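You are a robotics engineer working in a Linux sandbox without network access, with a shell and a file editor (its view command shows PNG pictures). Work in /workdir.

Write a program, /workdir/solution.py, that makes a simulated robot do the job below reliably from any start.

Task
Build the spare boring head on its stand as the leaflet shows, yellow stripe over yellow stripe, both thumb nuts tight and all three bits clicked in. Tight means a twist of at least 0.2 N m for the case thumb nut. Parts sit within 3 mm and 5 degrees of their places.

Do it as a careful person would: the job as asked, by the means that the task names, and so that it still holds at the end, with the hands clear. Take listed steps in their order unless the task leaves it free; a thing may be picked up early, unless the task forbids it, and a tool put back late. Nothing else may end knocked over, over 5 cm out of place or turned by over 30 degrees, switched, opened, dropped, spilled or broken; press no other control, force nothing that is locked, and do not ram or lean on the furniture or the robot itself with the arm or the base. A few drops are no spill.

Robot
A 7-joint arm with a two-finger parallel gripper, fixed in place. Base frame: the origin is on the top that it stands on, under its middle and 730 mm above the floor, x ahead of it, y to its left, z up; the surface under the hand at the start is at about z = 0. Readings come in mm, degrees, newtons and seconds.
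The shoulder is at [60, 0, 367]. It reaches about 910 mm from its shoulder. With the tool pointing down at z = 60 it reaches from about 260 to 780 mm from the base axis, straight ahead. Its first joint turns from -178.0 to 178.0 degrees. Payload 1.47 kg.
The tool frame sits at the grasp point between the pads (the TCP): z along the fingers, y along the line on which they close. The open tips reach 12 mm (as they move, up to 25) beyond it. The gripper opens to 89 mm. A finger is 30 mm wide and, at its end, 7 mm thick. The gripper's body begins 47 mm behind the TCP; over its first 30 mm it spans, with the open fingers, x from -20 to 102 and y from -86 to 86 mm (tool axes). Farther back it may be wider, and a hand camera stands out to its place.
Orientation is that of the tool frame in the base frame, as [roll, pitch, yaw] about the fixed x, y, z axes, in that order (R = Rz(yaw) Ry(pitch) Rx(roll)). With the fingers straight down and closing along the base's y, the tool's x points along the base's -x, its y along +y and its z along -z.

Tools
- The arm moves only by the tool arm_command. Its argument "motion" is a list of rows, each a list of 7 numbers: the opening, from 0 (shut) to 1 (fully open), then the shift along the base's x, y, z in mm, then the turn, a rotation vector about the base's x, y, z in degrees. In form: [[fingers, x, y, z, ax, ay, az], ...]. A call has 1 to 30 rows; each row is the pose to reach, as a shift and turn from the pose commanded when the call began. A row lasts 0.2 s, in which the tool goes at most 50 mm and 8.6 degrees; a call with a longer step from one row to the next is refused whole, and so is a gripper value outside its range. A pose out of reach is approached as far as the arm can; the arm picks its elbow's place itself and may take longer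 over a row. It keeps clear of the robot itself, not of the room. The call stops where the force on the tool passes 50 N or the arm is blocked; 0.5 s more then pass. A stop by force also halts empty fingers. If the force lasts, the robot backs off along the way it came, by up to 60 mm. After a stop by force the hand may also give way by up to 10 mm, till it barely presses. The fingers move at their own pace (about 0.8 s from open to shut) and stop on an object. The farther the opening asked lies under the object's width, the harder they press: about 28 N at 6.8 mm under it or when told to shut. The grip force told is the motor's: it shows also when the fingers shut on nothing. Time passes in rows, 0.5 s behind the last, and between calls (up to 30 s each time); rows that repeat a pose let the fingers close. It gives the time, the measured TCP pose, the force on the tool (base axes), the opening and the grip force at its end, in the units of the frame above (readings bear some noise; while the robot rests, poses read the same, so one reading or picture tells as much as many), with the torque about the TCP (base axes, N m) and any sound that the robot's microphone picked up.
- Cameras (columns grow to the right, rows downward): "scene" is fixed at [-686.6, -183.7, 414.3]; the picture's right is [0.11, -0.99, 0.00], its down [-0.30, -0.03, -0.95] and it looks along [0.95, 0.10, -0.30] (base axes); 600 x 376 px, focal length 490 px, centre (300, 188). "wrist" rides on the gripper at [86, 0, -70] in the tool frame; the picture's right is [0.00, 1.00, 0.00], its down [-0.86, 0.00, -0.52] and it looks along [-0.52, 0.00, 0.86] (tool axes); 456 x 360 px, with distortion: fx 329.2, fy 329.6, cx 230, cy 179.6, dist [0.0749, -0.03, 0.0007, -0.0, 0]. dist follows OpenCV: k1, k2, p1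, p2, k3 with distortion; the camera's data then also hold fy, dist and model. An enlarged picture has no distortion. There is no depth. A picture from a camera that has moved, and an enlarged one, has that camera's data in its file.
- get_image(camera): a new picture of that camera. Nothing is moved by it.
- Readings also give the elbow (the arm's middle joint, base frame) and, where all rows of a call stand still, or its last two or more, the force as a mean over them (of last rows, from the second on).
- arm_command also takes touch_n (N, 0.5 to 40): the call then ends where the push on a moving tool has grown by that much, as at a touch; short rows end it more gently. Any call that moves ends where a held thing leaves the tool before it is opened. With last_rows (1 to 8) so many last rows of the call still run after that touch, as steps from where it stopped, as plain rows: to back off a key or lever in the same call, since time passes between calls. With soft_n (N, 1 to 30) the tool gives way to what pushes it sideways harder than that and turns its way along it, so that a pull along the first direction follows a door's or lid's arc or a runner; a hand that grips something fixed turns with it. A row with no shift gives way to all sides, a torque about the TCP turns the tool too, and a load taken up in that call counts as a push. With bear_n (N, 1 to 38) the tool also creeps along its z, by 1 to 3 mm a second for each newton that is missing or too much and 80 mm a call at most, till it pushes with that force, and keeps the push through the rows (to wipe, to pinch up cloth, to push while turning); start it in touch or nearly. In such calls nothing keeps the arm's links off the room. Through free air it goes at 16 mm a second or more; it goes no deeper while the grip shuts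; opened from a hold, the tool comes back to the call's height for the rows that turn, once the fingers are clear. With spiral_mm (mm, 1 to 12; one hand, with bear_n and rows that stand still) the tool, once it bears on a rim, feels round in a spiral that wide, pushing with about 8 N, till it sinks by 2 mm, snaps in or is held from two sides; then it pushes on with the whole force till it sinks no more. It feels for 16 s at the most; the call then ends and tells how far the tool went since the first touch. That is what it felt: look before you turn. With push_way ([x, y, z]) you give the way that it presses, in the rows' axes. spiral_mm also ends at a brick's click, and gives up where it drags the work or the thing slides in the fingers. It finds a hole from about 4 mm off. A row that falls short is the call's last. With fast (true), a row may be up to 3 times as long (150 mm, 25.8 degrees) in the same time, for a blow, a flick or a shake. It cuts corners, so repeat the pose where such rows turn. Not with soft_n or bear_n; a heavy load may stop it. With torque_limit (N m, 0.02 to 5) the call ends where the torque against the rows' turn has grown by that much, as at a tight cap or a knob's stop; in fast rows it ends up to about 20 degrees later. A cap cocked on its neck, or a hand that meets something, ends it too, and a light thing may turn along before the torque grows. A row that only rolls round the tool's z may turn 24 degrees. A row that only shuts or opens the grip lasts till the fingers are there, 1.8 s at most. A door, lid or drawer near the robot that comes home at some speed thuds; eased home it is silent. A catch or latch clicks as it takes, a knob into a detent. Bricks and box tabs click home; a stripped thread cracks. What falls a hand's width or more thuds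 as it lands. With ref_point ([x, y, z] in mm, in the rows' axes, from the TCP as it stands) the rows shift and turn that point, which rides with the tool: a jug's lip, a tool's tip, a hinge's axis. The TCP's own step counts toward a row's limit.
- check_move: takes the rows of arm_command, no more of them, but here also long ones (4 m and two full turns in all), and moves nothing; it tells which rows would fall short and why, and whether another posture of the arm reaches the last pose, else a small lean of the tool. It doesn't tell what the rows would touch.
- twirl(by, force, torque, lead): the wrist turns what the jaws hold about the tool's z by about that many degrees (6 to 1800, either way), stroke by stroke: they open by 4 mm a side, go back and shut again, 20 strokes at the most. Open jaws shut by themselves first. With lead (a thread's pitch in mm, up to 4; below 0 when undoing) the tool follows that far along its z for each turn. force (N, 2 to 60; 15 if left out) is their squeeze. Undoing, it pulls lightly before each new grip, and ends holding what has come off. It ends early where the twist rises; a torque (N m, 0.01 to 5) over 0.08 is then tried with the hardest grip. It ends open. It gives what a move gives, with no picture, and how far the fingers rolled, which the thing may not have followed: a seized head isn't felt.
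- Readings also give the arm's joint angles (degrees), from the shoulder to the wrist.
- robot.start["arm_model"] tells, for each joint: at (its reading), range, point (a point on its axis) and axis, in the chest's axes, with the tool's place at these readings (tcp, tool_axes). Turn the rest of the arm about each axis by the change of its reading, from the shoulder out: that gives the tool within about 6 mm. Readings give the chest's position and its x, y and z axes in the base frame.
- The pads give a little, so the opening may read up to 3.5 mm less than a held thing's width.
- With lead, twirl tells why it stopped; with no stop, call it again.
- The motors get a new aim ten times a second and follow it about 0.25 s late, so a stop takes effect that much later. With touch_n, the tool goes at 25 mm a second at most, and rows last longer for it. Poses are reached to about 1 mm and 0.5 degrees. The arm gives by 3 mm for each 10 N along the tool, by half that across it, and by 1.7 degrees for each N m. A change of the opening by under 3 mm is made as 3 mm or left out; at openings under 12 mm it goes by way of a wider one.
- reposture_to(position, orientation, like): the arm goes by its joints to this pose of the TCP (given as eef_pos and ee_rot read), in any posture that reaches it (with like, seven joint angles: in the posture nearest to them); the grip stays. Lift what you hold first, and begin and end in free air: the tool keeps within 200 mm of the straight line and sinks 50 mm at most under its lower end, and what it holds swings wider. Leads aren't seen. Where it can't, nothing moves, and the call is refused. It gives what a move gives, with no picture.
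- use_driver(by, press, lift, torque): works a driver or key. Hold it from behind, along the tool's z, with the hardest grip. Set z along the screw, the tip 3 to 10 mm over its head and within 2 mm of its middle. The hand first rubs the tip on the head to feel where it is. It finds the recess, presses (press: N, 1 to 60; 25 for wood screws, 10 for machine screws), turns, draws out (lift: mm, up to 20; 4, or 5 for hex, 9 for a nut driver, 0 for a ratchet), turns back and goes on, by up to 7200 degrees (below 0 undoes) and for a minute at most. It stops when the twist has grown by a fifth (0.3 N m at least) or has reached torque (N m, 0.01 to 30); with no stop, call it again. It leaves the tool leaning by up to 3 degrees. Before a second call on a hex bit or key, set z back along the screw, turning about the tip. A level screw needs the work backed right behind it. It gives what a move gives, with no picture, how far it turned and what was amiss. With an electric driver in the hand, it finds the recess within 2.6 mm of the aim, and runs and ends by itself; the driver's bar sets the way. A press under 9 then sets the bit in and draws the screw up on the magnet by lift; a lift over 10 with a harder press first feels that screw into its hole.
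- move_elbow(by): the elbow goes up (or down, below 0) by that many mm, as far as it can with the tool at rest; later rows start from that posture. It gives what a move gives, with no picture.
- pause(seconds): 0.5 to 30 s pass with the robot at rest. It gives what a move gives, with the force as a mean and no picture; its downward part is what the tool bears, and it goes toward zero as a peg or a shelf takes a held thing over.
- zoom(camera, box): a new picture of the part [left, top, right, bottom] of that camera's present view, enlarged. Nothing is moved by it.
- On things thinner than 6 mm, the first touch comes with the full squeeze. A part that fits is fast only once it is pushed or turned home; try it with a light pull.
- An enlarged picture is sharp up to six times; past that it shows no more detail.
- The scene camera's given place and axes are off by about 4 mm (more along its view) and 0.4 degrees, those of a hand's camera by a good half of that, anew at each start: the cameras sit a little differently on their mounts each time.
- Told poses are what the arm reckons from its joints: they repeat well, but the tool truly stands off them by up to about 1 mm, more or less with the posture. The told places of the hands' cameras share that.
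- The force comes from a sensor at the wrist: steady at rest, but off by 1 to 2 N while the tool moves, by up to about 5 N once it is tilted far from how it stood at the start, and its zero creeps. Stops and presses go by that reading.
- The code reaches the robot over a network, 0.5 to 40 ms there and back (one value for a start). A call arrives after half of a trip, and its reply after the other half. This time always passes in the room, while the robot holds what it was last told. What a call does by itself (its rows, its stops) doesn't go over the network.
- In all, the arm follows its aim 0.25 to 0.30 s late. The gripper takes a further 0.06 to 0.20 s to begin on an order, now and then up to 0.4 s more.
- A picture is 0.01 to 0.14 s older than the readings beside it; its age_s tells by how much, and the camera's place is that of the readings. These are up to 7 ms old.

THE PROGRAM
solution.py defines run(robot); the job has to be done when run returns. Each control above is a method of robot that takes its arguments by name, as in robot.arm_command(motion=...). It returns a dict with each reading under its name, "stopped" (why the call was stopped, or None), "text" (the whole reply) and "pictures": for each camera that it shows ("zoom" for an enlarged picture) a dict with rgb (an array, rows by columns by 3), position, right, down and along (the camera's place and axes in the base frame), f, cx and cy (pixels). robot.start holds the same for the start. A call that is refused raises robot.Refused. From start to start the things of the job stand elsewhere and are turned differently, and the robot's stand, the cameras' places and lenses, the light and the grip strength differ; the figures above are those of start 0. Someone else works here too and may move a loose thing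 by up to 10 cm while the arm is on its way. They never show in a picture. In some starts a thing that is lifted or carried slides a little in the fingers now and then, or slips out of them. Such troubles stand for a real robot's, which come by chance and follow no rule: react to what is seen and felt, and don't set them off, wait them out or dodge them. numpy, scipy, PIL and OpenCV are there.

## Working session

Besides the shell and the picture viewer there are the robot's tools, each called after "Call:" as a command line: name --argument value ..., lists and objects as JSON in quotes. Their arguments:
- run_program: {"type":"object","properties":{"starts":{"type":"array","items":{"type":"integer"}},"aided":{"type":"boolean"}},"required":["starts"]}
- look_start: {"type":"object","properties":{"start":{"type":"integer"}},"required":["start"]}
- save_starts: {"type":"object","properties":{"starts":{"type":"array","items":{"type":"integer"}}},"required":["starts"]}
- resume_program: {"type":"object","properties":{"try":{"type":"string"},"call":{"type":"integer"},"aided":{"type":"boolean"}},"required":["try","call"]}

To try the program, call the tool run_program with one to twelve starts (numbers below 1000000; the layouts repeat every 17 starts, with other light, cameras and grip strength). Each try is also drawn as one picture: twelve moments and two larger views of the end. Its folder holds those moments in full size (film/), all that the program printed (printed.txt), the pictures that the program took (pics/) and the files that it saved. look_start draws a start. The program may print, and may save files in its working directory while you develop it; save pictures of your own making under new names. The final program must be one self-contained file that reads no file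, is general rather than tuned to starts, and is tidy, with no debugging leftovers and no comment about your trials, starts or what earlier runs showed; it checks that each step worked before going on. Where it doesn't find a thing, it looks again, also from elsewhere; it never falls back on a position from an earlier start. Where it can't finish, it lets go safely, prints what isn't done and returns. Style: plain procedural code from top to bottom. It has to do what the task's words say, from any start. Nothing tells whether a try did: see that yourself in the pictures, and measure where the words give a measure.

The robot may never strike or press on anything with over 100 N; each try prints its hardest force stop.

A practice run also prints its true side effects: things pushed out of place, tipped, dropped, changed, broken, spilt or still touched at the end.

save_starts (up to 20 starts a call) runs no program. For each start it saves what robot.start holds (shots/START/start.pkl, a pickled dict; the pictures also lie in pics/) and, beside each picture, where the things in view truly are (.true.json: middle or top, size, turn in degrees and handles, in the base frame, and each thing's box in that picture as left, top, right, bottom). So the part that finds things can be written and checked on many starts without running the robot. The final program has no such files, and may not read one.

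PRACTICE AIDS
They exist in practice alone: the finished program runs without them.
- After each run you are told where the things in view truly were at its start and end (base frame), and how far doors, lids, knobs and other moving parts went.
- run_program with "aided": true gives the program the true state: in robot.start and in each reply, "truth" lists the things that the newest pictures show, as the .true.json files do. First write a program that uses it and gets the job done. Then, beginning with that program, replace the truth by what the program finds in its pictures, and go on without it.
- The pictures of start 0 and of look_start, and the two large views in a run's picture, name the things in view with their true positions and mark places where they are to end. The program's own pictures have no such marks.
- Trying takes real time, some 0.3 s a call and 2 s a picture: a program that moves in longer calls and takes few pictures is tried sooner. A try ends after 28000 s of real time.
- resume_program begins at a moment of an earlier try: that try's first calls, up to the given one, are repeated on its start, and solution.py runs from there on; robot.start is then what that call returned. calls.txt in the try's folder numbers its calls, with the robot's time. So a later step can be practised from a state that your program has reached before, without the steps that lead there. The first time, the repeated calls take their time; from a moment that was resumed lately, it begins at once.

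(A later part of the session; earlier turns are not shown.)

```bash
cd /workdir; cat src/e_room.py src/f_motion.py
```

```text
# ---------------------------------------------------------------- finding the large things

MAP_STEP = 4.0
MAP_LINE = np.arange(-900.0, 900.0, MAP_STEP)


def map_points(height):
    x, y = np.meshgrid(MAP_LINE + 200.0, MAP_LINE)
    return np.stack([x, y, np.full_like(x, height)], -1)


def level_map(views, height, things=()):
    """What the views show at a height, past these things, as seen from above: colours, and where there are any."""
    points, solids = map_points(height), ROBOT_BODY + [solid for item in things for solid in solids_of(item)[:3]]
    rgb, steepest = np.zeros(points.shape, np.float32), np.zeros(points.shape[:2])
    for view in views:
        place, axes = camera_of(view)
        rays = unit(points - place)
        merit = shows(view, points) * (-rays[..., 2] + 0.3 * (rays @ axes[2]))
        better = merit > steepest
        better[better] = ~hidden_by(solids, points[better], place)
        rgb[better] = sample(cv2.blur(view["rgb"], (4, 4)), project(view, points))[better]
        steepest[better] = merit[better]
    return rgb, steepest > 0


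def best_places(evidence, allowed, patches, turns, count):
    """Scores, positions and turns at which a pattern of (x, y, length, width, weight) patches fits a map best."""
    found, pivot = [], (len(MAP_LINE) / 2.0,) * 2
    for yaw in turns:
        warp = cv2.getRotationMatrix2D(pivot, float(yaw), 1.0)
        turned = cv2.warpAffine(evidence.astype(np.float32), warp, evidence.shape, borderMode=cv2.BORDER_REPLICATE)
        score = 100.0 * cv2.warpAffine(allowed.astype(np.float32), warp, evidence.shape, flags=cv2.INTER_NEAREST)
        for x, y, length, width, weight in patches:
            mean = cv2.blur(turned, (2 * int(length / MAP_STEP / 2) + 1, 2 * int(width / MAP_STEP / 2) + 1))
            score = score + weight * np.roll(mean, (-round(y / MAP_STEP), -round(x / MAP_STEP)), (0, 1))
        for _ in range(count):
            row, column = np.unravel_index(score.argmax(), score.shape)
            cell = cv2.invertAffineTransform(warp) @ [column, row, 1.0]
            found.append((score[row, column], np.r_[cell * MAP_STEP + MAP_LINE[0] + [200.0, 0.0], 0.0], yaw))
            score[max(row - 3, 0):row + 4, max(column - 3, 0):column + 4] = -np.inf
    places = []
    for score, pos, yaw in sorted(found, key=lambda place: -place[0]):
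        if len(places) < count and all(np.linalg.norm(pos - p) > 10 or abs(wrap(yaw - y)) > 8 for _, p, y in places):
            places.append((score, pos, yaw))
    return places


def slab_patches(length, width):
    """Inside counts for, a band all round against."""
    inner, outer = length * width, (length + 40) * (width + 40)
    return [(0, 0, length, width, 1 + inner / (outer - inner)), (0, 0, length + 40, width + 40, -outer / (outer - inner))]


FLAT = (8, 8, 0, 0, 0, 4)
MOUNT_SLACK = (2.0, 2.0, 3.0, 0.35, 0.35, 0.35)


def settle(slab, views, calibrate=False):
    """Slides and turns a large thing onto its edges, from a rough guess. To calibrate, each view finds it on its own,
    and the camera's mount is set so that they agree."""
    views = [view for view in views if shows(view, middle(slab))[0]]
    groups = [[view] for view in views] if calibrate and views else [views]
    found = max(([search(dict(slab, rot=about_z(angle) @ slab["rot"]), group, 16.0) for group in groups]
                 for angle in np.arange(-7.5, 8, 1.5)), key=lambda items: sum(item["match"] for item in items))
    if len(found) == 1:
        return fit(found[0], views, FLAT, 3.0)
    pixels = [project(view, middle(item)) for view, item in zip(views, found)]

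    def misses(guess):
        W["mount error"] = guess[2:]
        centre = middle(slab) + np.r_[guess[:2], 0.0]
        return np.r_[np.ravel([project(view, centre) - pixel for view, pixel in zip(views, pixels)]), guess[2:] / MOUNT_SLACK]

    guess = optimize.least_squares(misses, np.zeros(8), loss="soft_l1").x
    W["mount error"] = guess[2:]
    slab = dict(found[0], pos=slab["pos"] + np.r_[guess[:2], 0.0])
    for reach in (3.0, 2.0):
        slab = fit(slab, views, FLAT, reach, mount_slack=MOUNT_SLACK)
    return slab


def find_stand(views):
    """Finds the stand by its blue plate and tells by its holes which way round it is. This also calibrates the camera."""
    rgb, seen = level_map(views, 10.0)
    near = seen & (np.linalg.norm(map_points(0.0) - [300.0, 0.0, 0.0], axis=-1) < 330)
    W["bench tint"] = np.zeros(2)
    W["bench tint"] = np.array([np.median(tint[near]) for tint in tints(rgb)[1:]])
    _, red, yellow = tints(rgb)
    blue = np.where(seen, np.clip((-red - yellow - 0.08) / 0.1, 0, 1), 0.2)
    ways = []
    for _, pos, yaw in best_places(blue, seen, slab_patches(200, 120), range(0, 180, 3), 3):
        for half in (0, 180):
            W["mount error"] = np.zeros(6)
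            ways.append((settle(thing("stand", pos, about_z(yaw + half)), views, True), W["mount error"]))
    stand, W["mount error"] = max(ways, key=lambda way: way[0]["match"])
    return stand if stand["match"] > 0.5 else None


def find_leaflet(views):
    """Finds the leaflet behind the stand by the white margin along its foot. Its frame: the middle of the foot,
    y to the front."""
    rgb, seen = level_map(views, 0.0)
    local = (map_points(0.0) - W["stand"]["pos"]) @ W["stand"]["rot"]
    behind = seen & (local[..., 1] < -80) & (local[..., 1] > -340) & (np.abs(local[..., 0]) < 260)
    bright = tints(rgb)[0]
    bright = np.clip(bright, *np.percentile(bright[behind], [25, 90]))
    patches = [(0, -8, 410, 10, 1.0), (0, 8, 410, 10, -1.0), (0, -60, 410, 100, 0.3), (0, 40, 410, 60, -0.3),
               (-232, -8, 36, 10, -0.2), (232, -8, 36, 10, -0.2), (-192, -8, 36, 10, 0.2), (192, -8, 36, 10, 0.2)]
    places = best_places(bright, behind, patches, bearing_of(W["stand"]["rot"][:, 0]) + np.arange(-30, 31), 4)
    leaflet = max((settle(thing("leaflet", pos, about_z(yaw)), views) for _, pos, yaw in places), key=lambda item: item["match"])
    return leaflet if leaflet["match"] > 0.5 else None


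def find_walls(views):
    """Finds the bench's edges, square to the stand, and takes a wall to stand at each unless floor or table shows."""
    rgb, seen = level_map(views, 0.0, W["things"])
    colours = np.stack(tints(rgb), -1) * [0.15, 1.0, 1.0]
    colours[ndimage.binary_dilation(~seen, iterations=2)] = np.nan
    origin, out = W["stand"]["pos"], np.arange(-900.0, 900.0, 2.0)
    W["walls"], W["bench"] = [], []
    for axis in (0, 1):
        normal, lengthwise = W["stand"]["rot"][:, axis], W["stand"]["rot"][:, 1 - axis]
        grid = origin + out[:, None, None] * normal + np.linspace(-0.45, 0.45, 90)[:, None] * BENCH[1 - axis] * lengthwise
        cells = (grid[..., :2] - [200.0, 0.0] - MAP_LINE[0]) / MAP_STEP
        strips = np.ma.masked_invalid(sample(colours, cells, False))
        strips[np.any((cells < 0) | (cells > len(MAP_LINE) - 1), axis=-1)] = np.ma.masked
        changes = np.roll(strips, -4, axis=0) - np.roll(strips, 4, axis=0)
        sizes = np.linalg.norm(np.ma.median(changes, axis=1).filled(0.0), axis=1)
        sizes = ndimage.uniform_filter1d(np.tanh(sizes / 0.08) * np.clip(changes[..., 0].count(axis=1) / 20, 0, 1), 7)
        span = int(BENCH[axis] / 2)
        low = np.argmax((sizes + np.roll(sizes, -span)) * (out < -200) * (out + BENCH[axis] > 200))
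        for side, row in ((-1, low), (1, low + span)):
            edge = side * (out[row] + normal @ origin)
            W["bench"].append((side * normal, edge))
            beyond = strips[np.clip(row + side * np.arange(8, 70), 0, len(out) - 1)]
            no_wall = np.ma.mean((beyond[..., 1] > 0.025) | (beyond[..., 2] < 0.0)) if beyond.count() > 600 else 0.0
            if no_wall < 0.3 and edge - side * normal @ COLUMN > 200:
                W["walls"].append(box(side * normal * (edge + 2996.0), W["stand"]["rot"], [3000.0] * 3))


def on_bench(points, margin=0.0):
    return np.all([points @ normal < edge - margin for normal, edge in W["bench"]], axis=0)


def find_slab(kind, views):
    """Finds a wooden holder by its colour, or the case by its yellow stripe."""
    length, width, top, _ = SLABS[kind]
    rgb, seen = level_map(views, top, [item for item in W["things"] if item["kind"] not in [kind, *SHAPES]])
    _, red, yellow = tints(rgb)
    seen &= on_bench(map_points(0.0), 5.0)
    if kind == "case":
        colour = seen * (yellow > 0.6) * (red < 0.3) * 1.0
        patches = [(0, 20, 52, 6, 1.0), (0, 4, 150, 20, -1.0), (-56, 20, 40, 6, -0.5), (56, 20, 40, 6, -0.5)]
    else:
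        colour = np.where(seen, (red > 0.1) & (yellow > 0.12) & (yellow < 0.65), 0.2)
        patches = slab_patches(length + 4, width + 4)
    places = best_places(colour, seen, patches, range(0, 360 if kind == "case" else 180, 3), 6)
    slab = max((settle(thing(kind, pos, about_z(yaw)), views) for _, pos, yaw in places), key=lambda item: item["match"])
    return slab if slab["match"] > 0.45 else None


# ---------------------------------------------------------------- keeping the hand and the arm clear

def finger_points(width):
    """Points all over the two fingers, as (x, y, z, radius) in the tool frame."""
    points = []
    for back in (0, 4, 8, 13, 19, 26, 34, 43):
        inner, outer = width / 2, width / 2 + 7.0 + 0.45 * back
        outline = [(x, y) for x in np.linspace(-15, 15, 9) for y in (inner, outer)]
        outline += [(x, y) for x in (-15, 15) for y in np.linspace(inner, outer, 4 + back // 15)[1:-1]]
        points += [(x, side * y, fingertip(width) - back, 0.0) for x, y in outline for side in (-1, 1)]
    return np.array(points)


def hand_balls(width, fingers=False):
    """Balls that cover the hand behind the fingers, or with them, and leave a little room."""
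    tip, half = fingertip(width), width / 2
    pairs = [(0, half + 20, tip - 58, 25), (0, max(half + 26, 40), -58, 23), (0, 13, -67, 23), (0, 17, -112, 44),
             (0, 12, -150, 46), (-40, 10, -115, 24), (92, 6, -84, 30), (62, 0, -115, 24)]
    if fingers:
        pairs += [(x, half + 4 + 0.22 * back, tip - back, 9 + 0.2 * back) for x in (-8, 8) for back in (7, 20, 36)]
    return np.array([(x, side * y, z, r) for x, y, z, r in pairs for side in (-1, 1)], float)


def held_balls():
    held = W["held"]
    if held is None:
        return np.zeros((0, 4))
    if held["kind"] == "case":
        return np.array([[*at(held, x, y, z), 17] for x in range(-68, 69, 17) for y in (-12, 12) for z in (12, 28)])
    return np.array([[*along(held, h), r + 1] for h, r in SHAPES[held["kind"]]["outside"]])


def obstacles(*without):
    things = [item for item in W["things"] if not any(item is other for other in without)]
    return [solid for item in things for solid in solids_of(item)] + W["walls"] + ROBOT_BODY + [BENCH_TOP]


def least_gap(centres, radii, solids, enough):
    """For each row of balls, the smallest gap to any of the solids, up to enough."""
    gaps = np.full(len(centres), float(enough))
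    hubs = centres.mean(axis=1)
    reach = (np.linalg.norm(centres - hubs[:, None], axis=-1) + radii).max(axis=1)
    for solid in solids:
        rows = gap_to(solid, hubs) - reach < gaps
        if rows.any():
            gaps[rows] = np.minimum(gaps[rows], (gap_to(solid, centres[rows]) - radii).min(axis=1))
    return gaps


def tool_gap(p, rot, balls, solids, enough=30.0):
    return least_gap(p[:, None] + balls[:, :3] @ rot.transpose(0, 2, 1), balls[:, 3], solids, enough)


def arm_gap(q, solids, enough=30.0):
    tcp, tool, pivots, _ = forward(q)
    elbow, wrist = pivots[:, 3], pivots[:, 5]
    centres = [elbow + share * (wrist - elbow) for share in (0.0, 0.25, 0.5, 0.75, 1.0)]
    centres += [tcp - back * tool[:, :, 2] for back in (245.0, 195.0)]
    solids = [solid for solid in solids if solid is not ROBOT_COLUMN]
    return least_gap(np.stack(centres, 1), np.array([85, 95, 85, 70, 68, 58, 50.0]), solids, enough)


def postures(p, rot, solids, steps=()):
    """Joint angles for rows of poses, and which of them will do, also for going straight on by each of the steps.
    The elbow is up, or else, with the fingers down near the column, aside."""
    p, rot = np.atleast_2d(p), np.reshape(rot, (-1, 3, 3))
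    q, good = np.zeros((len(p), 7)), np.zeros(len(p), bool)
    cramped = (np.linalg.norm((p - COLUMN)[:, :2], axis=1) < 330) & (rot[:, 2, 2] < -0.9)
    for side in (0, 1, -1):
        rows = np.flatnonzero(~good & ((side == 0) | cramped))
        if len(rows):
            found, _ = inverse(p[rows], rot[rows], first_guess(p[rows], rot[rows], side), 1 if side else 2)
            found[:, ::2] = wrap(found[:, ::2])
            found, fine = inverse(p[rows], rot[rows], found, 1 if side else 2)
            fine &= (np.abs(found[:, [1, 5]]).max(axis=1) > 14.0) & (np.abs(found[:, 4]) < 120.0)
            fine &= (arm_gap(found, solids) > 0) & ~balked_at(found) & ((found[:, 3] < 170.0) | (found[:, 5] > 0))
            for step in steps:
                beyond, reached = inverse((p + step)[rows], rot[rows], found, None)
                fine &= reached & (arm_gap(beyond, solids) > 0)
            q[rows], good[rows] = found, fine
    return q, good


def balked_at(q):
    """Which postures are like one that the arm could not be brought to."""
    return (np.abs(q[:, None] - np.reshape(W["balked"], (-1, 7))).max(axis=-1) < 12.0).any(axis=1)


def body_gap(q, solids, width=None):
    """The smallest gap that the arm, the hand and what it holds leave at each row of joint angles."""
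    tcp, tool, _, _ = forward(q)
    balls = np.vstack([hand_balls(width or W["now"]["grip_width"], True), held_balls()])
    return np.minimum(tool_gap(tcp, tool, balls, solids), arm_gap(q, solids))


# ---------------------------------------------------------------- moving

def note(reply):
    W["now"] = reply
    W["heard"] += " ".join(line for line in reply["text"].splitlines() if line.startswith("heard"))
    return reply


def measured_pose():
    return np.array(W["now"]["eef_pos"]), Rotation.from_euler("xyz", W["now"]["ee_rot"], degrees=True).as_matrix()


def joints():
    return np.array(W["now"]["joint angles"])


def felt():
    """The force on the tool beyond what it bore in free air."""
    mean = re.search(r"mean force: \[(.*?)\]", W["now"]["text"])
    return np.array(mean.group(1).split(",") if mean else W["now"]["ft_force"], float) - W["free force"]


def tare():
    W["free force"] = W["free force"] + felt()


def opening_of(width):
    """The gripper's value for a width; for None, the one that leaves the fingers as they are."""
    if width is not None:
        W["shut"] = width == 0
    elif W["shut"]:
        width = 0.0
    return float(np.clip((W["now"]["grip_width"] if width is None else width) / W["full width"], 0.0, 1.0))


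def command(rows, **options):
    return note(W["robot"].arm_command(motion=np.asarray(rows, float).tolist(), **options))


def move(p=None, rot=None, width=None, pace=35.0, rest=1, **options):
    """A short straight move. Tells whether it ran to its end."""
    start, start_rot = W["aim"]
    p, rot = start if p is None else p, start_rot if rot is None else rot
    step = np.r_[p - start, turn_of(rot @ start_rot.T)]
    count = int(np.clip(np.ceil(max(np.linalg.norm(step[:3]) / pace, np.linalg.norm(step[3:]) / 7.0)), 1, 30 - rest))
    shares = np.minimum(np.arange(1, count + rest + 1) / count, 1.0)
    reply = command(np.c_[np.full(len(shares), opening_of(width)), shares[:, None] * step], **options)
    if reply["stopped"] and "as much as was asked" in reply["text"]:
        way = unit(step[:3])
        W["aim"] = start + way * (way @ (measured_pose()[0] - start)), measured_pose()[1]
    else:
        W["aim"] = measured_pose() if reply["stopped"] else (p, rot)
    return not reply["stopped"]


def shift(step, **options):
    return move(W["aim"][0] + step, **options)


def set_fingers(width):
    move(width=width, rest=1)


def relax():
    """Gives way until the tool bears no load."""
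    for _ in range(6):
        if np.linalg.norm(felt()) < 1.6:
            break
        shift(felt() * 0.33 + 0.15 * felt()[2] * outward(), rest=2)
    W["aim"] = measured_pose()


def outward():
    """The way in which the tool creeps when it presses down."""
    return unit((W["aim"][0] - COLUMN) * [1, 1, 0])


def swing(q, pose=None, splits=2):
    """Goes by the joints to a posture. Tells whether it got there."""
    p, rot = pose or [part[0] for part in forward(q)[:2]]
    try:
        reply = note(W["robot"].reposture_to(position=p.tolist(), like=q.tolist(),
                                             orientation=Rotation.from_matrix(rot).as_euler("xyz", degrees=True).tolist()))
    except W["robot"].Refused:
        return splits > 0 and swing((joints() + q) / 2, None, splits - 1) and swing(q, pose, splits - 1)
    W["aim"] = measured_pose() if reply["stopped"] else (p, rot)
    return not reply["stopped"]


def tucked(azimuth, radius, roll):
    """The posture with the hand high up and close to the column."""
    return np.r_[azimuth, postures(COLUMN + [radius, 0.0, 450.0], pointing_down(0.0), [])[0][0, 1:6], roll]


def ways_out(q):
    """Ways, as lists of postures, from a posture up into free air."""
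    p, rot = (part[0] for part in forward(q)[:2])
    lift = max(245.0 - p[2], 50.0)
    inward = unit((COLUMN - p) * [1, 1, 0])
    steps = np.array([0.6 * lift * UP, lift * UP, lift * -rot[:, 2] + 60 * inward, (lift + 110) * UP])
    raised, good = inverse(p + steps, [rot] * len(steps), q, None)
    ways = [[]] + [[posture] for posture in raised[good]]
    return ways + [way + [high] for high in [tucked(q[0], radius, q[6]) for radius in (240, 330, 420)] for way in ways]


def route_to(goal, solids):
    """The shortest of the ways to a posture that keeps well clear of everything, or at least clear; else None."""
    here, backs = joints(), ways_out(goal)
    routes = [np.array([here] + out + back[::-1] + [goal]) for out in ways_out(here) for back in backs]
    routes.sort(key=lambda route: (np.abs(np.diff(route, axis=0)).max(axis=1) + 25).sum())
    end_gaps, ends = body_gap(np.array([here, goal]), solids), forward(np.array([here, goal]))[0]

    @functools.lru_cache(maxsize=None)
    def gaps_between(a, b):
        q = np.linspace(a, b, int(np.abs(np.subtract(a, b)).max() / 2.5) + 6)
        return body_gap(q, solids), np.linalg.norm(forward(q)[0][:, None] - ends, axis=-1)

    for room, route in itertools.product((22.0, 10.0, 2.0), routes):
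        legs = (gaps_between(tuple(a), tuple(b)) for a, b in zip(route[:-1], route[1:]))
        if all(np.all(gaps >= np.minimum((end_gaps - 3 + away * room / 180).min(axis=1), room)) for gaps, away in legs):
            return route[1:]
    return None


def travel(p, rot, then=None):
    """Takes the hand through free air to a pose, in a posture from which it can go straight on to the point then.
    Tells whether it got there."""
    solids, then = obstacles(), p if then is None else then
    for _ in range(2):
        final, good = postures(then, rot, solids, [p - then])
        if not good[0]:
            break
        route = route_to(inverse(p, rot, final, None)[0][0], solids)
        if route is not None and all(swing(q) for q in route[:-1]) and swing(route[-1], (p, rot)):
            return True
        if W["held"] and not holding():
            break
        W["balked"].append(final[0])
    return False
```

```bash
cd /workdir; cat src/g_grasp.py src/j_hand.py
```

```text
# ---------------------------------------------------------------- choosing how to hold a thing
# A grip is (lean, height, side, depth): the fingers lean by that much against the thing's axis and take it at a
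# height on it, which then lies side mm off the pads' middle and depth mm behind their tips.
# With a lean of ENDWISE, either way, they take it by its two ends instead.
# HOLDS gives each thing's width, the stretch of that width, and the heights and depths of its straight grips.

HOLDS = {"pin": (8.0, (1.5, 26.5), [(23, 6)]),
         "bush": (19.0, (9.0, 17.6), [(15.5, 4.5)]),
         "drive spindle": (15.0, (34.0, 67.0), [(57, 10), (62, 6)]),
         "side spindle": (15.0, (25.0, 58.0), [(48, 10), (53, 6)]),
         "bearing": (21.0, (0.5, 11.5), [(8.0, 4.5)]),
         "case": (48.0, (22.0, 40.0), [(32, 12)]),
         "nut": (26.0, (5.0, 18.0), [(12, 6), (15, 4.5)]),
         "drill": (10.0, (12.0, 32.0), [(30, 5)]),
         "cup bit": (35.0, (45.0, 54.0), [(49.5, 6)])}
SPINS = np.arange(0.0, 360.0, 7.5)
ENDWISE = 270
LEANS = [0, 180] + [sign * lean for lean in [*range(10, 176, 5), ENDWISE] for sign in (1, -1)]
HOVER = 70.0


def width_of(kind, grip):
    return SHAPES[kind]["length"] if abs(grip[0]) == ENDWISE else HOLDS[kind][0]


def tool_poses(item, grip, spins):
    """Where the tool stands when it holds a thing with a grip, for each spin about the thing's axis. The case can only
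    be taken at 0 or 180 degrees; what a spin differs from these is a roll about its length."""
    lean, height, side, depth = grip
    rolls = wrap(2 * np.asarray(spins)) / 2 * (item["kind"] == "case")
    rot = item["rot"] @ turn(np.outer(rolls, [1, 0, 0])) @ turn(np.outer(spins - rolls, UP))
    rot = rot @ (turn([lean, 0.0, 0.0]) if abs(lean) == ENDWISE else pointing_down(0.0, lean))
    return along(item, height) - rot @ [side, 0.0, fingertip(width_of(item["kind"], grip)) - depth], rot


@functools.lru_cache(maxsize=None)
def grips_for(kind, lean):
    """The grips of a kind of thing at a lean, and what each costs: the less of it the pads cover, the more."""
    width, (low, high), straight = HOLDS[kind]
    if lean == 0:
        rows = [(rank + abs(side) / 5, 0, height, side, depth) for rank, (height, depth) in enumerate(straight)
                for side in (0, 4, -4, 8, -8, 11, -11)]
        return np.array(rows, float)[:, 1:], np.array(rows)[:, 0]
    if abs(lean) == ENDWISE:
        grips = np.array([(lean, SHAPES[kind]["length"] / 2, side, depth) for side in (0, 4, -4, 8, -8)
                          for depth in (3.0, 7.5) if kind in ("pin", "bush", "bearing", "nut")]).reshape(-1, 4)
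        return grips, 16 + np.abs(grips[:, 2]) / 5 - grips[:, 3] / 3
    side, depth = (part.ravel() for part in np.meshgrid(np.arange(-26.0, 26.1, 1.0), np.arange(-10.0, 12.1, 0.75)))
    cosine, sine, _ = heading(lean)
    line = np.linspace(low - high, high - low, 60) / 2
    x, back = side[:, None] + line * sine, depth[:, None] + line * cosine
    inside = np.clip(np.minimum(15 - np.abs(x), back) / 3.0, 0, 1)
    covered = inside.mean(axis=1) * (high - low)
    keep = (covered > 2.2) & (inside.max(axis=1) > 0.6)
    if "spindle" in kind:
        gear = np.array([(across, (low - high) / 2 - down) for across in np.linspace(-12.6, 12.6, 7) for down in (0, 11)])
        gear = gear @ [[cosine, -sine], [sine, cosine]]
        keep &= np.maximum(np.abs(side[:, None] + gear[:, 0]) - 15, -depth[:, None] - gear[:, 1]).min(axis=1) > 2.0
    grips = np.c_[np.full(len(side), lean), np.full(len(side), (low + high) / 2), side, depth]
    slight = 16 / np.maximum(covered, 0.1) + 10 * (1 - inside.max(axis=1))
    return grips[keep], (2.5 + abs(lean) / 14 + slight + np.abs(side) / 12)[keep]


def spins_of(item):
    if item["kind"] == "case":
        return np.add.outer([0.0, 180.0], [0.0] if "travel" in item else np.arange(-18.0, 19.0, 6.0)).ravel()
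    return np.array(item.get("spins", SPINS))


def upright_enough(rot):
    return (rot[:, 2, 2] < -0.42) & (np.abs(rot[:, 2, 1]) < 0.55)


def tip_heights(item, grips):
    """How high above the thing's lowest point the fingertips can stay with each of these grips of one lean."""
    rot = tool_poses(item, grips[0], spins_of(item))[1]
    x, y, z = rot[upright_enough(rot), 2].T
    tips = np.outer(grips[:, 3], z) - np.outer(grips[:, 2], x) - 15 * np.abs(x) - (width_of(item["kind"], grips[0]) / 2 + 10) * np.abs(y)
    return tips.max(axis=1, initial=-np.inf) + item["pos"][2] + grips[:, 1] * item["rot"][2, 2] - underside(item)


def rate_poses(p, rot, widths, solids, ways, least):
    """What each pose of the tool costs; infinite where the hand or the arm has no room, there or at the end of one
    of the ways (steps in the base frame) that lead off from it. A top that the fingers come down on may be nearer
    to them than a side."""
    costs = np.full(len(p), np.inf)
    rows = np.flatnonzero(upright_enough(rot))
    ways = [np.broadcast_to(way, p.shape) for way in ways]
    if len(rows):
        room = tool_gap(p[rows], rot[rows], hand_balls(max(widths)), solids, 15.0)
        rows, room = rows[room > 0], room[room > 0]
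    fingers, gaps = np.vstack([finger_points(width) for width in widths]), np.full(len(rows), 8.0)
    for step in [0 * p] + [length * unit(way) for way in ways for length in (6.0, 16.0, 35.0)]:
        if len(rows):
            gaps = np.minimum(gaps, tool_gap((p + step)[rows] + 1.5 * UP, rot[rows], fingers, solids[:-1], 8.0))
            keep = (gaps > least) & ((p[rows, 2:] + rot[rows, 2] @ fingers[:, :3].T).min(axis=1) > 0.3)
            rows, room, gaps = rows[keep], room[keep], gaps[keep]
    if len(rows):
        q, good = postures(p[rows], rot[rows], solids, [way[rows] for way in ways])
        room = np.minimum(room, arm_gap(q, solids, 15.0))
        for way in ways:
            good &= tool_gap(p[rows] + way[rows], rot[rows], hand_balls(max(widths), True), solids) > 0
        strain = np.maximum(np.abs(q[:, 6]) - 120, 0) / 40 + np.abs(q[:, 4]) / 90 + np.abs(q[:, 6]) / 400
        tight = 9 / (gaps + 1.2 - least) + 6 / (np.maximum(room, 0) + 2)
        costs[rows] = np.where(good & (room > 0), tight + strain + 15 * np.abs(rot[rows, 2, 1]), np.inf)
    return costs


def rate_taking(item, grip, solids, least):
    """The least cost of taking a thing with a grip, with the spin and the opening for it."""
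    spins, width = spins_of(item), width_of(item["kind"], grip)
    p, rot = tool_poses(item, grip, spins)
    for spare in (10.0, 5.0):
        costs = rate_poses(p, rot, [width, width + spare], solids, [-HOVER * rot[:, :, 2], 50 * UP], least)
        if np.isfinite(costs.min()):
            break
    return costs.min() + 2 * (spare < 10), spins[costs.argmin()], width + spare


def rate_placing(goal, grip, solids):
    """The least cost of setting a thing at a goal with a grip, with the spin for it."""
    spins, width = spins_of(goal), width_of(goal["kind"], grip)
    p, rot = tool_poses(goal, grip, spins)
    costs = rate_poses(p, rot, [width, width + 5.0], solids, [-45 * rot[:, :, 2], (goal["travel"] + 30) * UP], 1.2)
    return costs.min(), spins[costs.argmin()]


def choices(item, goals, leans):
    """Promising grips with their goals, cheapest first. A goal's "drop" is how far above it the thing may be let go."""
    found = []
    for lean in leans:
        grips, costs = grips_for(item["kind"], lean)
        if not len(grips):
            continue
        free = (tip_heights(item, grips) > 0.6) | item.get("sunk", False)
        for goal in goals:
            drops = np.maximum(goal.get("tips", 0.8) - tip_heights(goal, grips), 0)
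            total = np.where(free & (drops <= goal["drop"]), costs + 5 * drops / max(goal["drop"], 1), np.inf)
            total[(grips[:, 2] != 0) & ("spins" in goal)] = np.inf
            for _ in range(14):
                k = total.argmin()
                if np.isfinite(total[k]):
                    found.append((total[k], grips[k], dict(goal, pos=goal["pos"] + drops[k] * UP)))
                total[np.linalg.norm((grips - grips[k]) * [0, 1, 1, 0.6], axis=1) < 3.0] = np.inf
    return sorted(found, key=lambda choice: choice[0])


def plan_move(item, goals, leans, least):
    """The best way to take a thing and set it at one of the goals, or None."""
    solids, best, takings = obstacles(item), None, {}
    for cost, grip, goal in choices(item, goals, leans):
        if best and cost + 3.2 > best["cost"]:
            break
        if grip.tobytes() not in takings:
            takings[grip.tobytes()] = rate_taking(item, grip, solids, least)
        taking, take, opening = takings[grip.tobytes()]
        if cost + taking + 1.5 < (best["cost"] if best else np.inf):
            placing, put = rate_placing(goal, grip, solids)
            if cost + taking + placing < (best["cost"] if best else np.inf):
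                best = dict(cost=cost + taking + placing, item=item, grip=grip, take=take, opening=opening, goal=goal, put=put)
    return best


def free_spots(item, count=4):
    """Places on the bench with much room round them, in easy reach."""
    spots = np.array([COLUMN + r * heading(a) for r in range(300, 600, 35) for a in range(-100, 101, 5)])
    solids = obstacles(item)[:-1]
    room = np.min([gap_to(solid, spots + height * UP) for solid in solids for height in (10, 120)], axis=0)
    merit = np.minimum(room, 150) - 0.15 * np.abs(np.linalg.norm(spots - COLUMN, axis=1) - 430)
    merit -= 0.02 * np.linalg.norm(spots - W["stand"]["pos"], axis=1) + 1000 * ~on_bench(spots, 90.0)
    chosen = []
    for _ in range(count):
        chosen.append(spots[merit.argmax()])
        merit[np.linalg.norm(spots - chosen[-1], axis=1) < 80] -= 1000
    return chosen


def bench_goals(item, tilt):
    """Poses on free parts of the bench in which a thing could be set down with its axis at a tilt."""
    kind, spots = item["kind"], free_spots(item)
    if kind == "case":
        return [dict(thing(kind, spot, about_z(bearing_of(spot - COLUMN))), travel=0.0, drop=0.0) for spot in spots]
    drop = 12.0 if tilt % 180 else 5.0 if kind in ("bush", "nut", "bearing") else 0.0
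    return [dict(resting(kind, tilt, bearing_of(spot - COLUMN) + yaw, spot), travel=0.0, drop=drop)
            for yaw in ((180, 135, -135, 90, -90) if tilt % 180 else (0,)) for spot in spots]


def plan_forward(item, seat, least):
    """Into its seat if that can be done, be it only a little way; else upright onto the bench for a better grip."""
    kind = item["kind"]
    plan = plan_move(item, [seat], [0] if kind in ("bearing", "nut", "bush") else LEANS, least)
    if not plan and kind in ("pin", "drill"):
        short = seat["travel"] - (4.5 if kind == "pin" else 8.0)
        started = dict(seat, pos=seat["pos"] + short * UP, travel=seat["travel"] - short, tips=-2.0)
        plan = plan_move(item, [started], LEANS, least)
    if not plan and kind != "cup bit":
        plan = plan_move(item, bench_goals(item, 0.0), LEANS, least)
    return plan


def plan_next_move(item, seat, least):
    """Forward if that can be done; else onto its side where it can go on from, or upside down into the open."""
    plan = plan_forward(item, seat, least)
    if not plan and item["kind"] in SHAPES:
        goals = (goal for goal in bench_goals(item, SHAPES[item["kind"]]["lies"]) if plan_forward(goal, seat, 1.2))
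        plan = plan_move(item, list(itertools.islice(goals, 3)), LEANS, least)
    if not plan and item["rot"][2, 2] < -0.99:
        plan = plan_move(item, bench_goals(item, 180.0), LEANS, least)
    return plan


# ---------------------------------------------------------------- taking, carrying and setting down

def loose(kind):
    return [item for item in W["things"] if item["kind"] == kind and "seat" not in item]


def solids_near(item):
    return [solid for solid in obstacles(item)[:-1] if gap_to(solid, middle(item)) < 110]


def look_for(kind, spot=None):
    """Looks for one more thing of a kind: at a spot, then round it, then all over the bench."""
    known = len(loose(kind))
    if spot is not None and kind in SHAPES:
        inspect(spot)
    for centre, radius in [(spot, 150.0)] * (spot is not None) + [(COLUMN, 880.0)] * 2:
        if len(loose(kind)) > known:
            break
        views = survey(bench_cells(centre, radius), 3.0)
        if views:
            find_slabs(views)
            take_stock(views, bench_cells(centre, radius), 1 if radius < 200 else 6)
    return len(loose(kind)) > known


def look_again(item):
    """A loose thing as the hand sees it from where it hovers, or None if it is no longer there."""
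    item = dict(item, behind=[solid for solid in solids_near(item) if solid["half"].max() > 6 and not item.get("sunk")])
    if item["kind"] == "case":
        seen = settle(item, [wide_view()])
        return seen if seen["match"] > 0.55 else None
    views = [close_view(middle(item), SHAPES[item["kind"]]["length"] / 2 + 22.0)]
    fits = [refit(guess, views, 3) for guess in (item, search(item, views, 12.0))]
    scores = [guess["match"] * likeness(guess, views) for guess in fits]
    return fits[np.argmax(scores)] if max(scores) > 0.45 * SHAPES[item["kind"]].get("whole", 1.0) else None


def holding():
    return abs(W["now"]["grip_width"] - W["held width"] + 0.7) < 3.0


def in_hand():
    """The held thing in the base frame."""
    p, rot = measured_pose()
    return thing(W["held"]["kind"], p + rot @ W["held"]["pos"], rot @ W["held"]["rot"])


def note_hold(item):
    """Notes how a thing lies in the tool's frame, squared up between the pads."""
    p, rot = measured_pose()
    held = thing(item["kind"], (item["pos"] - p) @ rot, rot.T @ item["rot"])
    centre = middle(held)
    across = held["rot"][:, 1] * np.sign(held["rot"][1, 1]) if item["kind"] == "case" else unit(
        np.cross(held["rot"][:, 2], np.cross([0.0, 1.0, 0.0], held["rot"][:, 2])))
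    square = turn_onto(across, [0.0, 1.0, 0.0]) if abs(held["rot"][1, 2]) < 0.7 else np.eye(3)
    W["held"] = thing(item["kind"], centre * [1, 0, 1] + square @ (held["pos"] - centre), square @ held["rot"])


def back_off(distance):
    return shift(-distance * W["aim"][1][:, 2], pace=18.0)


def let_go(opening):
    set_fingers(opening)
    W["held"] = None
    back_off(45.0)


def close_on(item, grip, spin):
    """Comes down round a thing from where the hand hovers and shuts the fingers, for a thin one that lies flat as low
    as they go. Tells whether they hold it."""
    p, rot = (part[0] for part in tool_poses(item, grip, [spin]))
    way, opening = rot[:, 2], W["now"]["grip_width"]
    move(p - way * ((p - measured_pose()[0]) @ way), rot)
    tare()
    if move(p - 3.0 * way, pace=5.0, touch_n=6.0):
        move(p, pace=1.0, touch_n=3.0, rest=2)
    if (p - measured_pose()[0]) @ way < 2.5:
        if item["kind"] in ("pin", "drill") and abs(item["rot"][2, 2]) < 0.1:
            shift(-2.2 * UP, pace=0.5, touch_n=2.5, rest=2)
        set_fingers(0.0)
        W["held width"] = width_of(item["kind"], grip)
        if holding():
            note_hold(item)
            return True
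    let_go(opening)
    return False


def lift_out():
    """Lifts the held thing. Where the robot's plate overhangs it, it is drawn out from under that first."""
    p, rot = W["aim"]
    steps = np.array([length * heading(angle) for length in range(0, 121, 15) for angle in range(0, 360, 15)])
    rots, balls = np.tile(rot, (len(steps), 1, 1)), np.vstack([hand_balls(W["now"]["grip_width"], True), held_balls()])
    clear = np.all([tool_gap(p + steps + height * UP, rots, held_balls(), [ROBOT_PLATE]) > 3 for height in (40, 60, 80)], axis=0)
    room = np.min([tool_gap(p + share * steps + 22.0 * UP, rots, balls, obstacles()[:-1], 8.0) for share in (0.5, 1.0)], axis=0)
    step = steps[0 if clear[0] else np.argmax(1000 * clear + 10 * room - np.linalg.norm(steps, axis=1))]
    shift(22.0 * UP, pace=7.0, rest=0) and (clear[0] or shift(step, pace=10.0, touch_n=8.0)) and shift(28.0 * UP, pace=14.0)


def take(plan):
    """Takes a loose thing and lifts it. Where it is not as expected, it is looked for and nothing is taken."""
    item, grip = plan["item"], plan["grip"]
    p, rot = (part[0] for part in tool_poses(item, grip, [plan["take"]]))
    set_fingers(plan["opening"])
    if not travel(p - HOVER * rot[:, 2], rot, p):
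        item["troubles"] = item.get("troubles", 0) + 1
        return False
    seen, spot = look_again(item), middle(item)
    if seen:
        item.update(pos=seen["pos"], rot=seen["rot"])
        if np.linalg.norm(middle(item) - spot) > 3.5:
            return False
    forget(item)
    if seen and close_on(item, grip, plan["take"]):
        lift_out()
        if holding():
            return True
        W["held"] = None
    else:
        W["tried in vain"].append(spot)
    look_for(item["kind"], spot)
    return False


def check_hold():
    """Looks at how the held thing lies between the pads now, since it may have slid. Tells whether it was made out."""
    part, rot = in_hand(), measured_pose()[1]
    length = SHAPES[part["kind"]]["length"] if part["kind"] in SHAPES else 150.0
    views = [close_view(middle(part), length / 2 + 14.0)]
    basis = np.column_stack([unit(np.cross(rot[:, 1], UP)), rot[:, 1], UP])
    slack = (0.3, 0.1, 1.5, 0.1, 1.0, 0.0) if part["kind"] in SHAPES else (1.5, 0.5, 1.5, 0.5, 1.0, 0.5)
    seen = fit(part, views, slack, 1.2, basis)
    if seen["match"] < 0.62:
        tips = [turn(angle * rot[:, 1]) for angle in (0, 4, -4, 8, -8, 13, -13, 19, -19)]
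        pinch = measured_pose()[0] + fingertip(W["held width"]) * rot[:, 2] - 3.0 * rot[:, 2]
        slid = sorted((dict(part, pos=pinch + tip @ (part["pos"] - pinch) - drop * UP, rot=tip @ part["rot"])
                       for tip in tips for drop in np.arange(-2.0, 12.0, 0.8)), key=lambda guess: -match(guess, views))
        other = max((fit(guess, views, slack, 1.2, basis) for guess in slid[:4]), key=lambda guess: guess["match"])
        seen = other if other["match"] > seen["match"] + 0.08 else seen
    moved = np.linalg.norm(middle(seen) - middle(part)) > 1.2 or angle_between(seen["rot"][:, 2], part["rot"][:, 2]) > 2.0
    if seen["match"] > 0.45 and moved:
        note_hold(seen)
    return seen["match"] > 0.3


def pose_for(goal, rot, height):
    """The pose near these tool axes at which the held thing stands a height above a goal."""
    held = W["held"]
    if held["kind"] == "case":
        rot = goal["rot"] @ held["rot"].T
    else:
        rot = turn_onto(rot @ held["rot"][:, 2], goal["rot"][:, 2]) @ rot
    return goal["pos"] + height * UP - rot @ held["pos"], rot


def height_above(goal):
    return in_hand()["pos"][2] - goal["pos"][2]


def carry(plan):
    """Brings the held thing to just above its goal. Tells whether it is there."""
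    goal, spin = plan["goal"], plan["put"]
    for _ in range(3):
        rot = tool_poses(goal, plan["grip"], [spin])[1][0]
        if travel(*pose_for(goal, rot, goal["travel"] + 30.0), pose_for(goal, rot, 0.0)[0]):
            break
        cost, spin = rate_placing(goal, plan["grip"], obstacles())
        if np.isinf(cost) or not holding():
            return False
    else:
        return False
    if not (holding() and check_hold()):
        return False
    move(*pose_for(goal, rot, goal["travel"] + 22.0))
    tare()
    move(*pose_for(goal, rot, goal["travel"] + 3.0), pace=4.0, touch_n=5.0)
    return holding()


def set_down(plan):
    """Lowers the held thing onto the bench and leaves it there."""
    goal = plan["goal"]
    shift(-(height_above(goal) + 1.5) * UP, pace=0.8, touch_n=2.0, rest=2)
    shift(0.3 * max(felt()[2] - 1.0 - 5.0 * (goal["kind"] == "case"), 0.0) * UP)
    let_go(W["held width"] + 8.0)
    item = thing(goal["kind"], goal["pos"], goal["rot"])
    if goal["kind"] in SHAPES:
        axis = goal["rot"][:, 2]
        item = resting(goal["kind"], angle_between(axis, UP), bearing_of(axis), middle(goal) * [1, 1, 0])
    W["things"].append(dict(item, sure=True))


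def put_aside(plan):
    """Gets rid of the held thing. If it is still in the fingers, it is set on a free part of the bench the way it
    lay before, or else back where it came from. Tells where it is."""
    if holding():
        shift(40.0 * UP, pace=10.0)
        origin = middle(plan["item"])
        p, rot = (part[0] for part in tool_poses(plan["item"], plan["grip"], [plan["take"]]))
        for spot, yaw in [(spot, yaw) for yaw in (0, 90, -90, 180) for spot in free_spots(None)] + [(origin, 0)]:
            spin = about_z(bearing_of(spot - COLUMN) - bearing_of(origin - COLUMN) + yaw)
            low = np.r_[spot[:2], origin[2]] + spin @ (p - origin)
            if not holding() or travel(low + 50.0 * UP, spin @ rot, low):
                break
        for _ in range(8):
            if not (holding() and shift(-55.0 * UP, pace=2.0, touch_n=2.0)):
                break
    spot = np.r_[middle(in_hand())[:2], 12.0]
    if holding():
        let_go(W["held width"] + 8.0)
    W["held"] = None
    return spot
```

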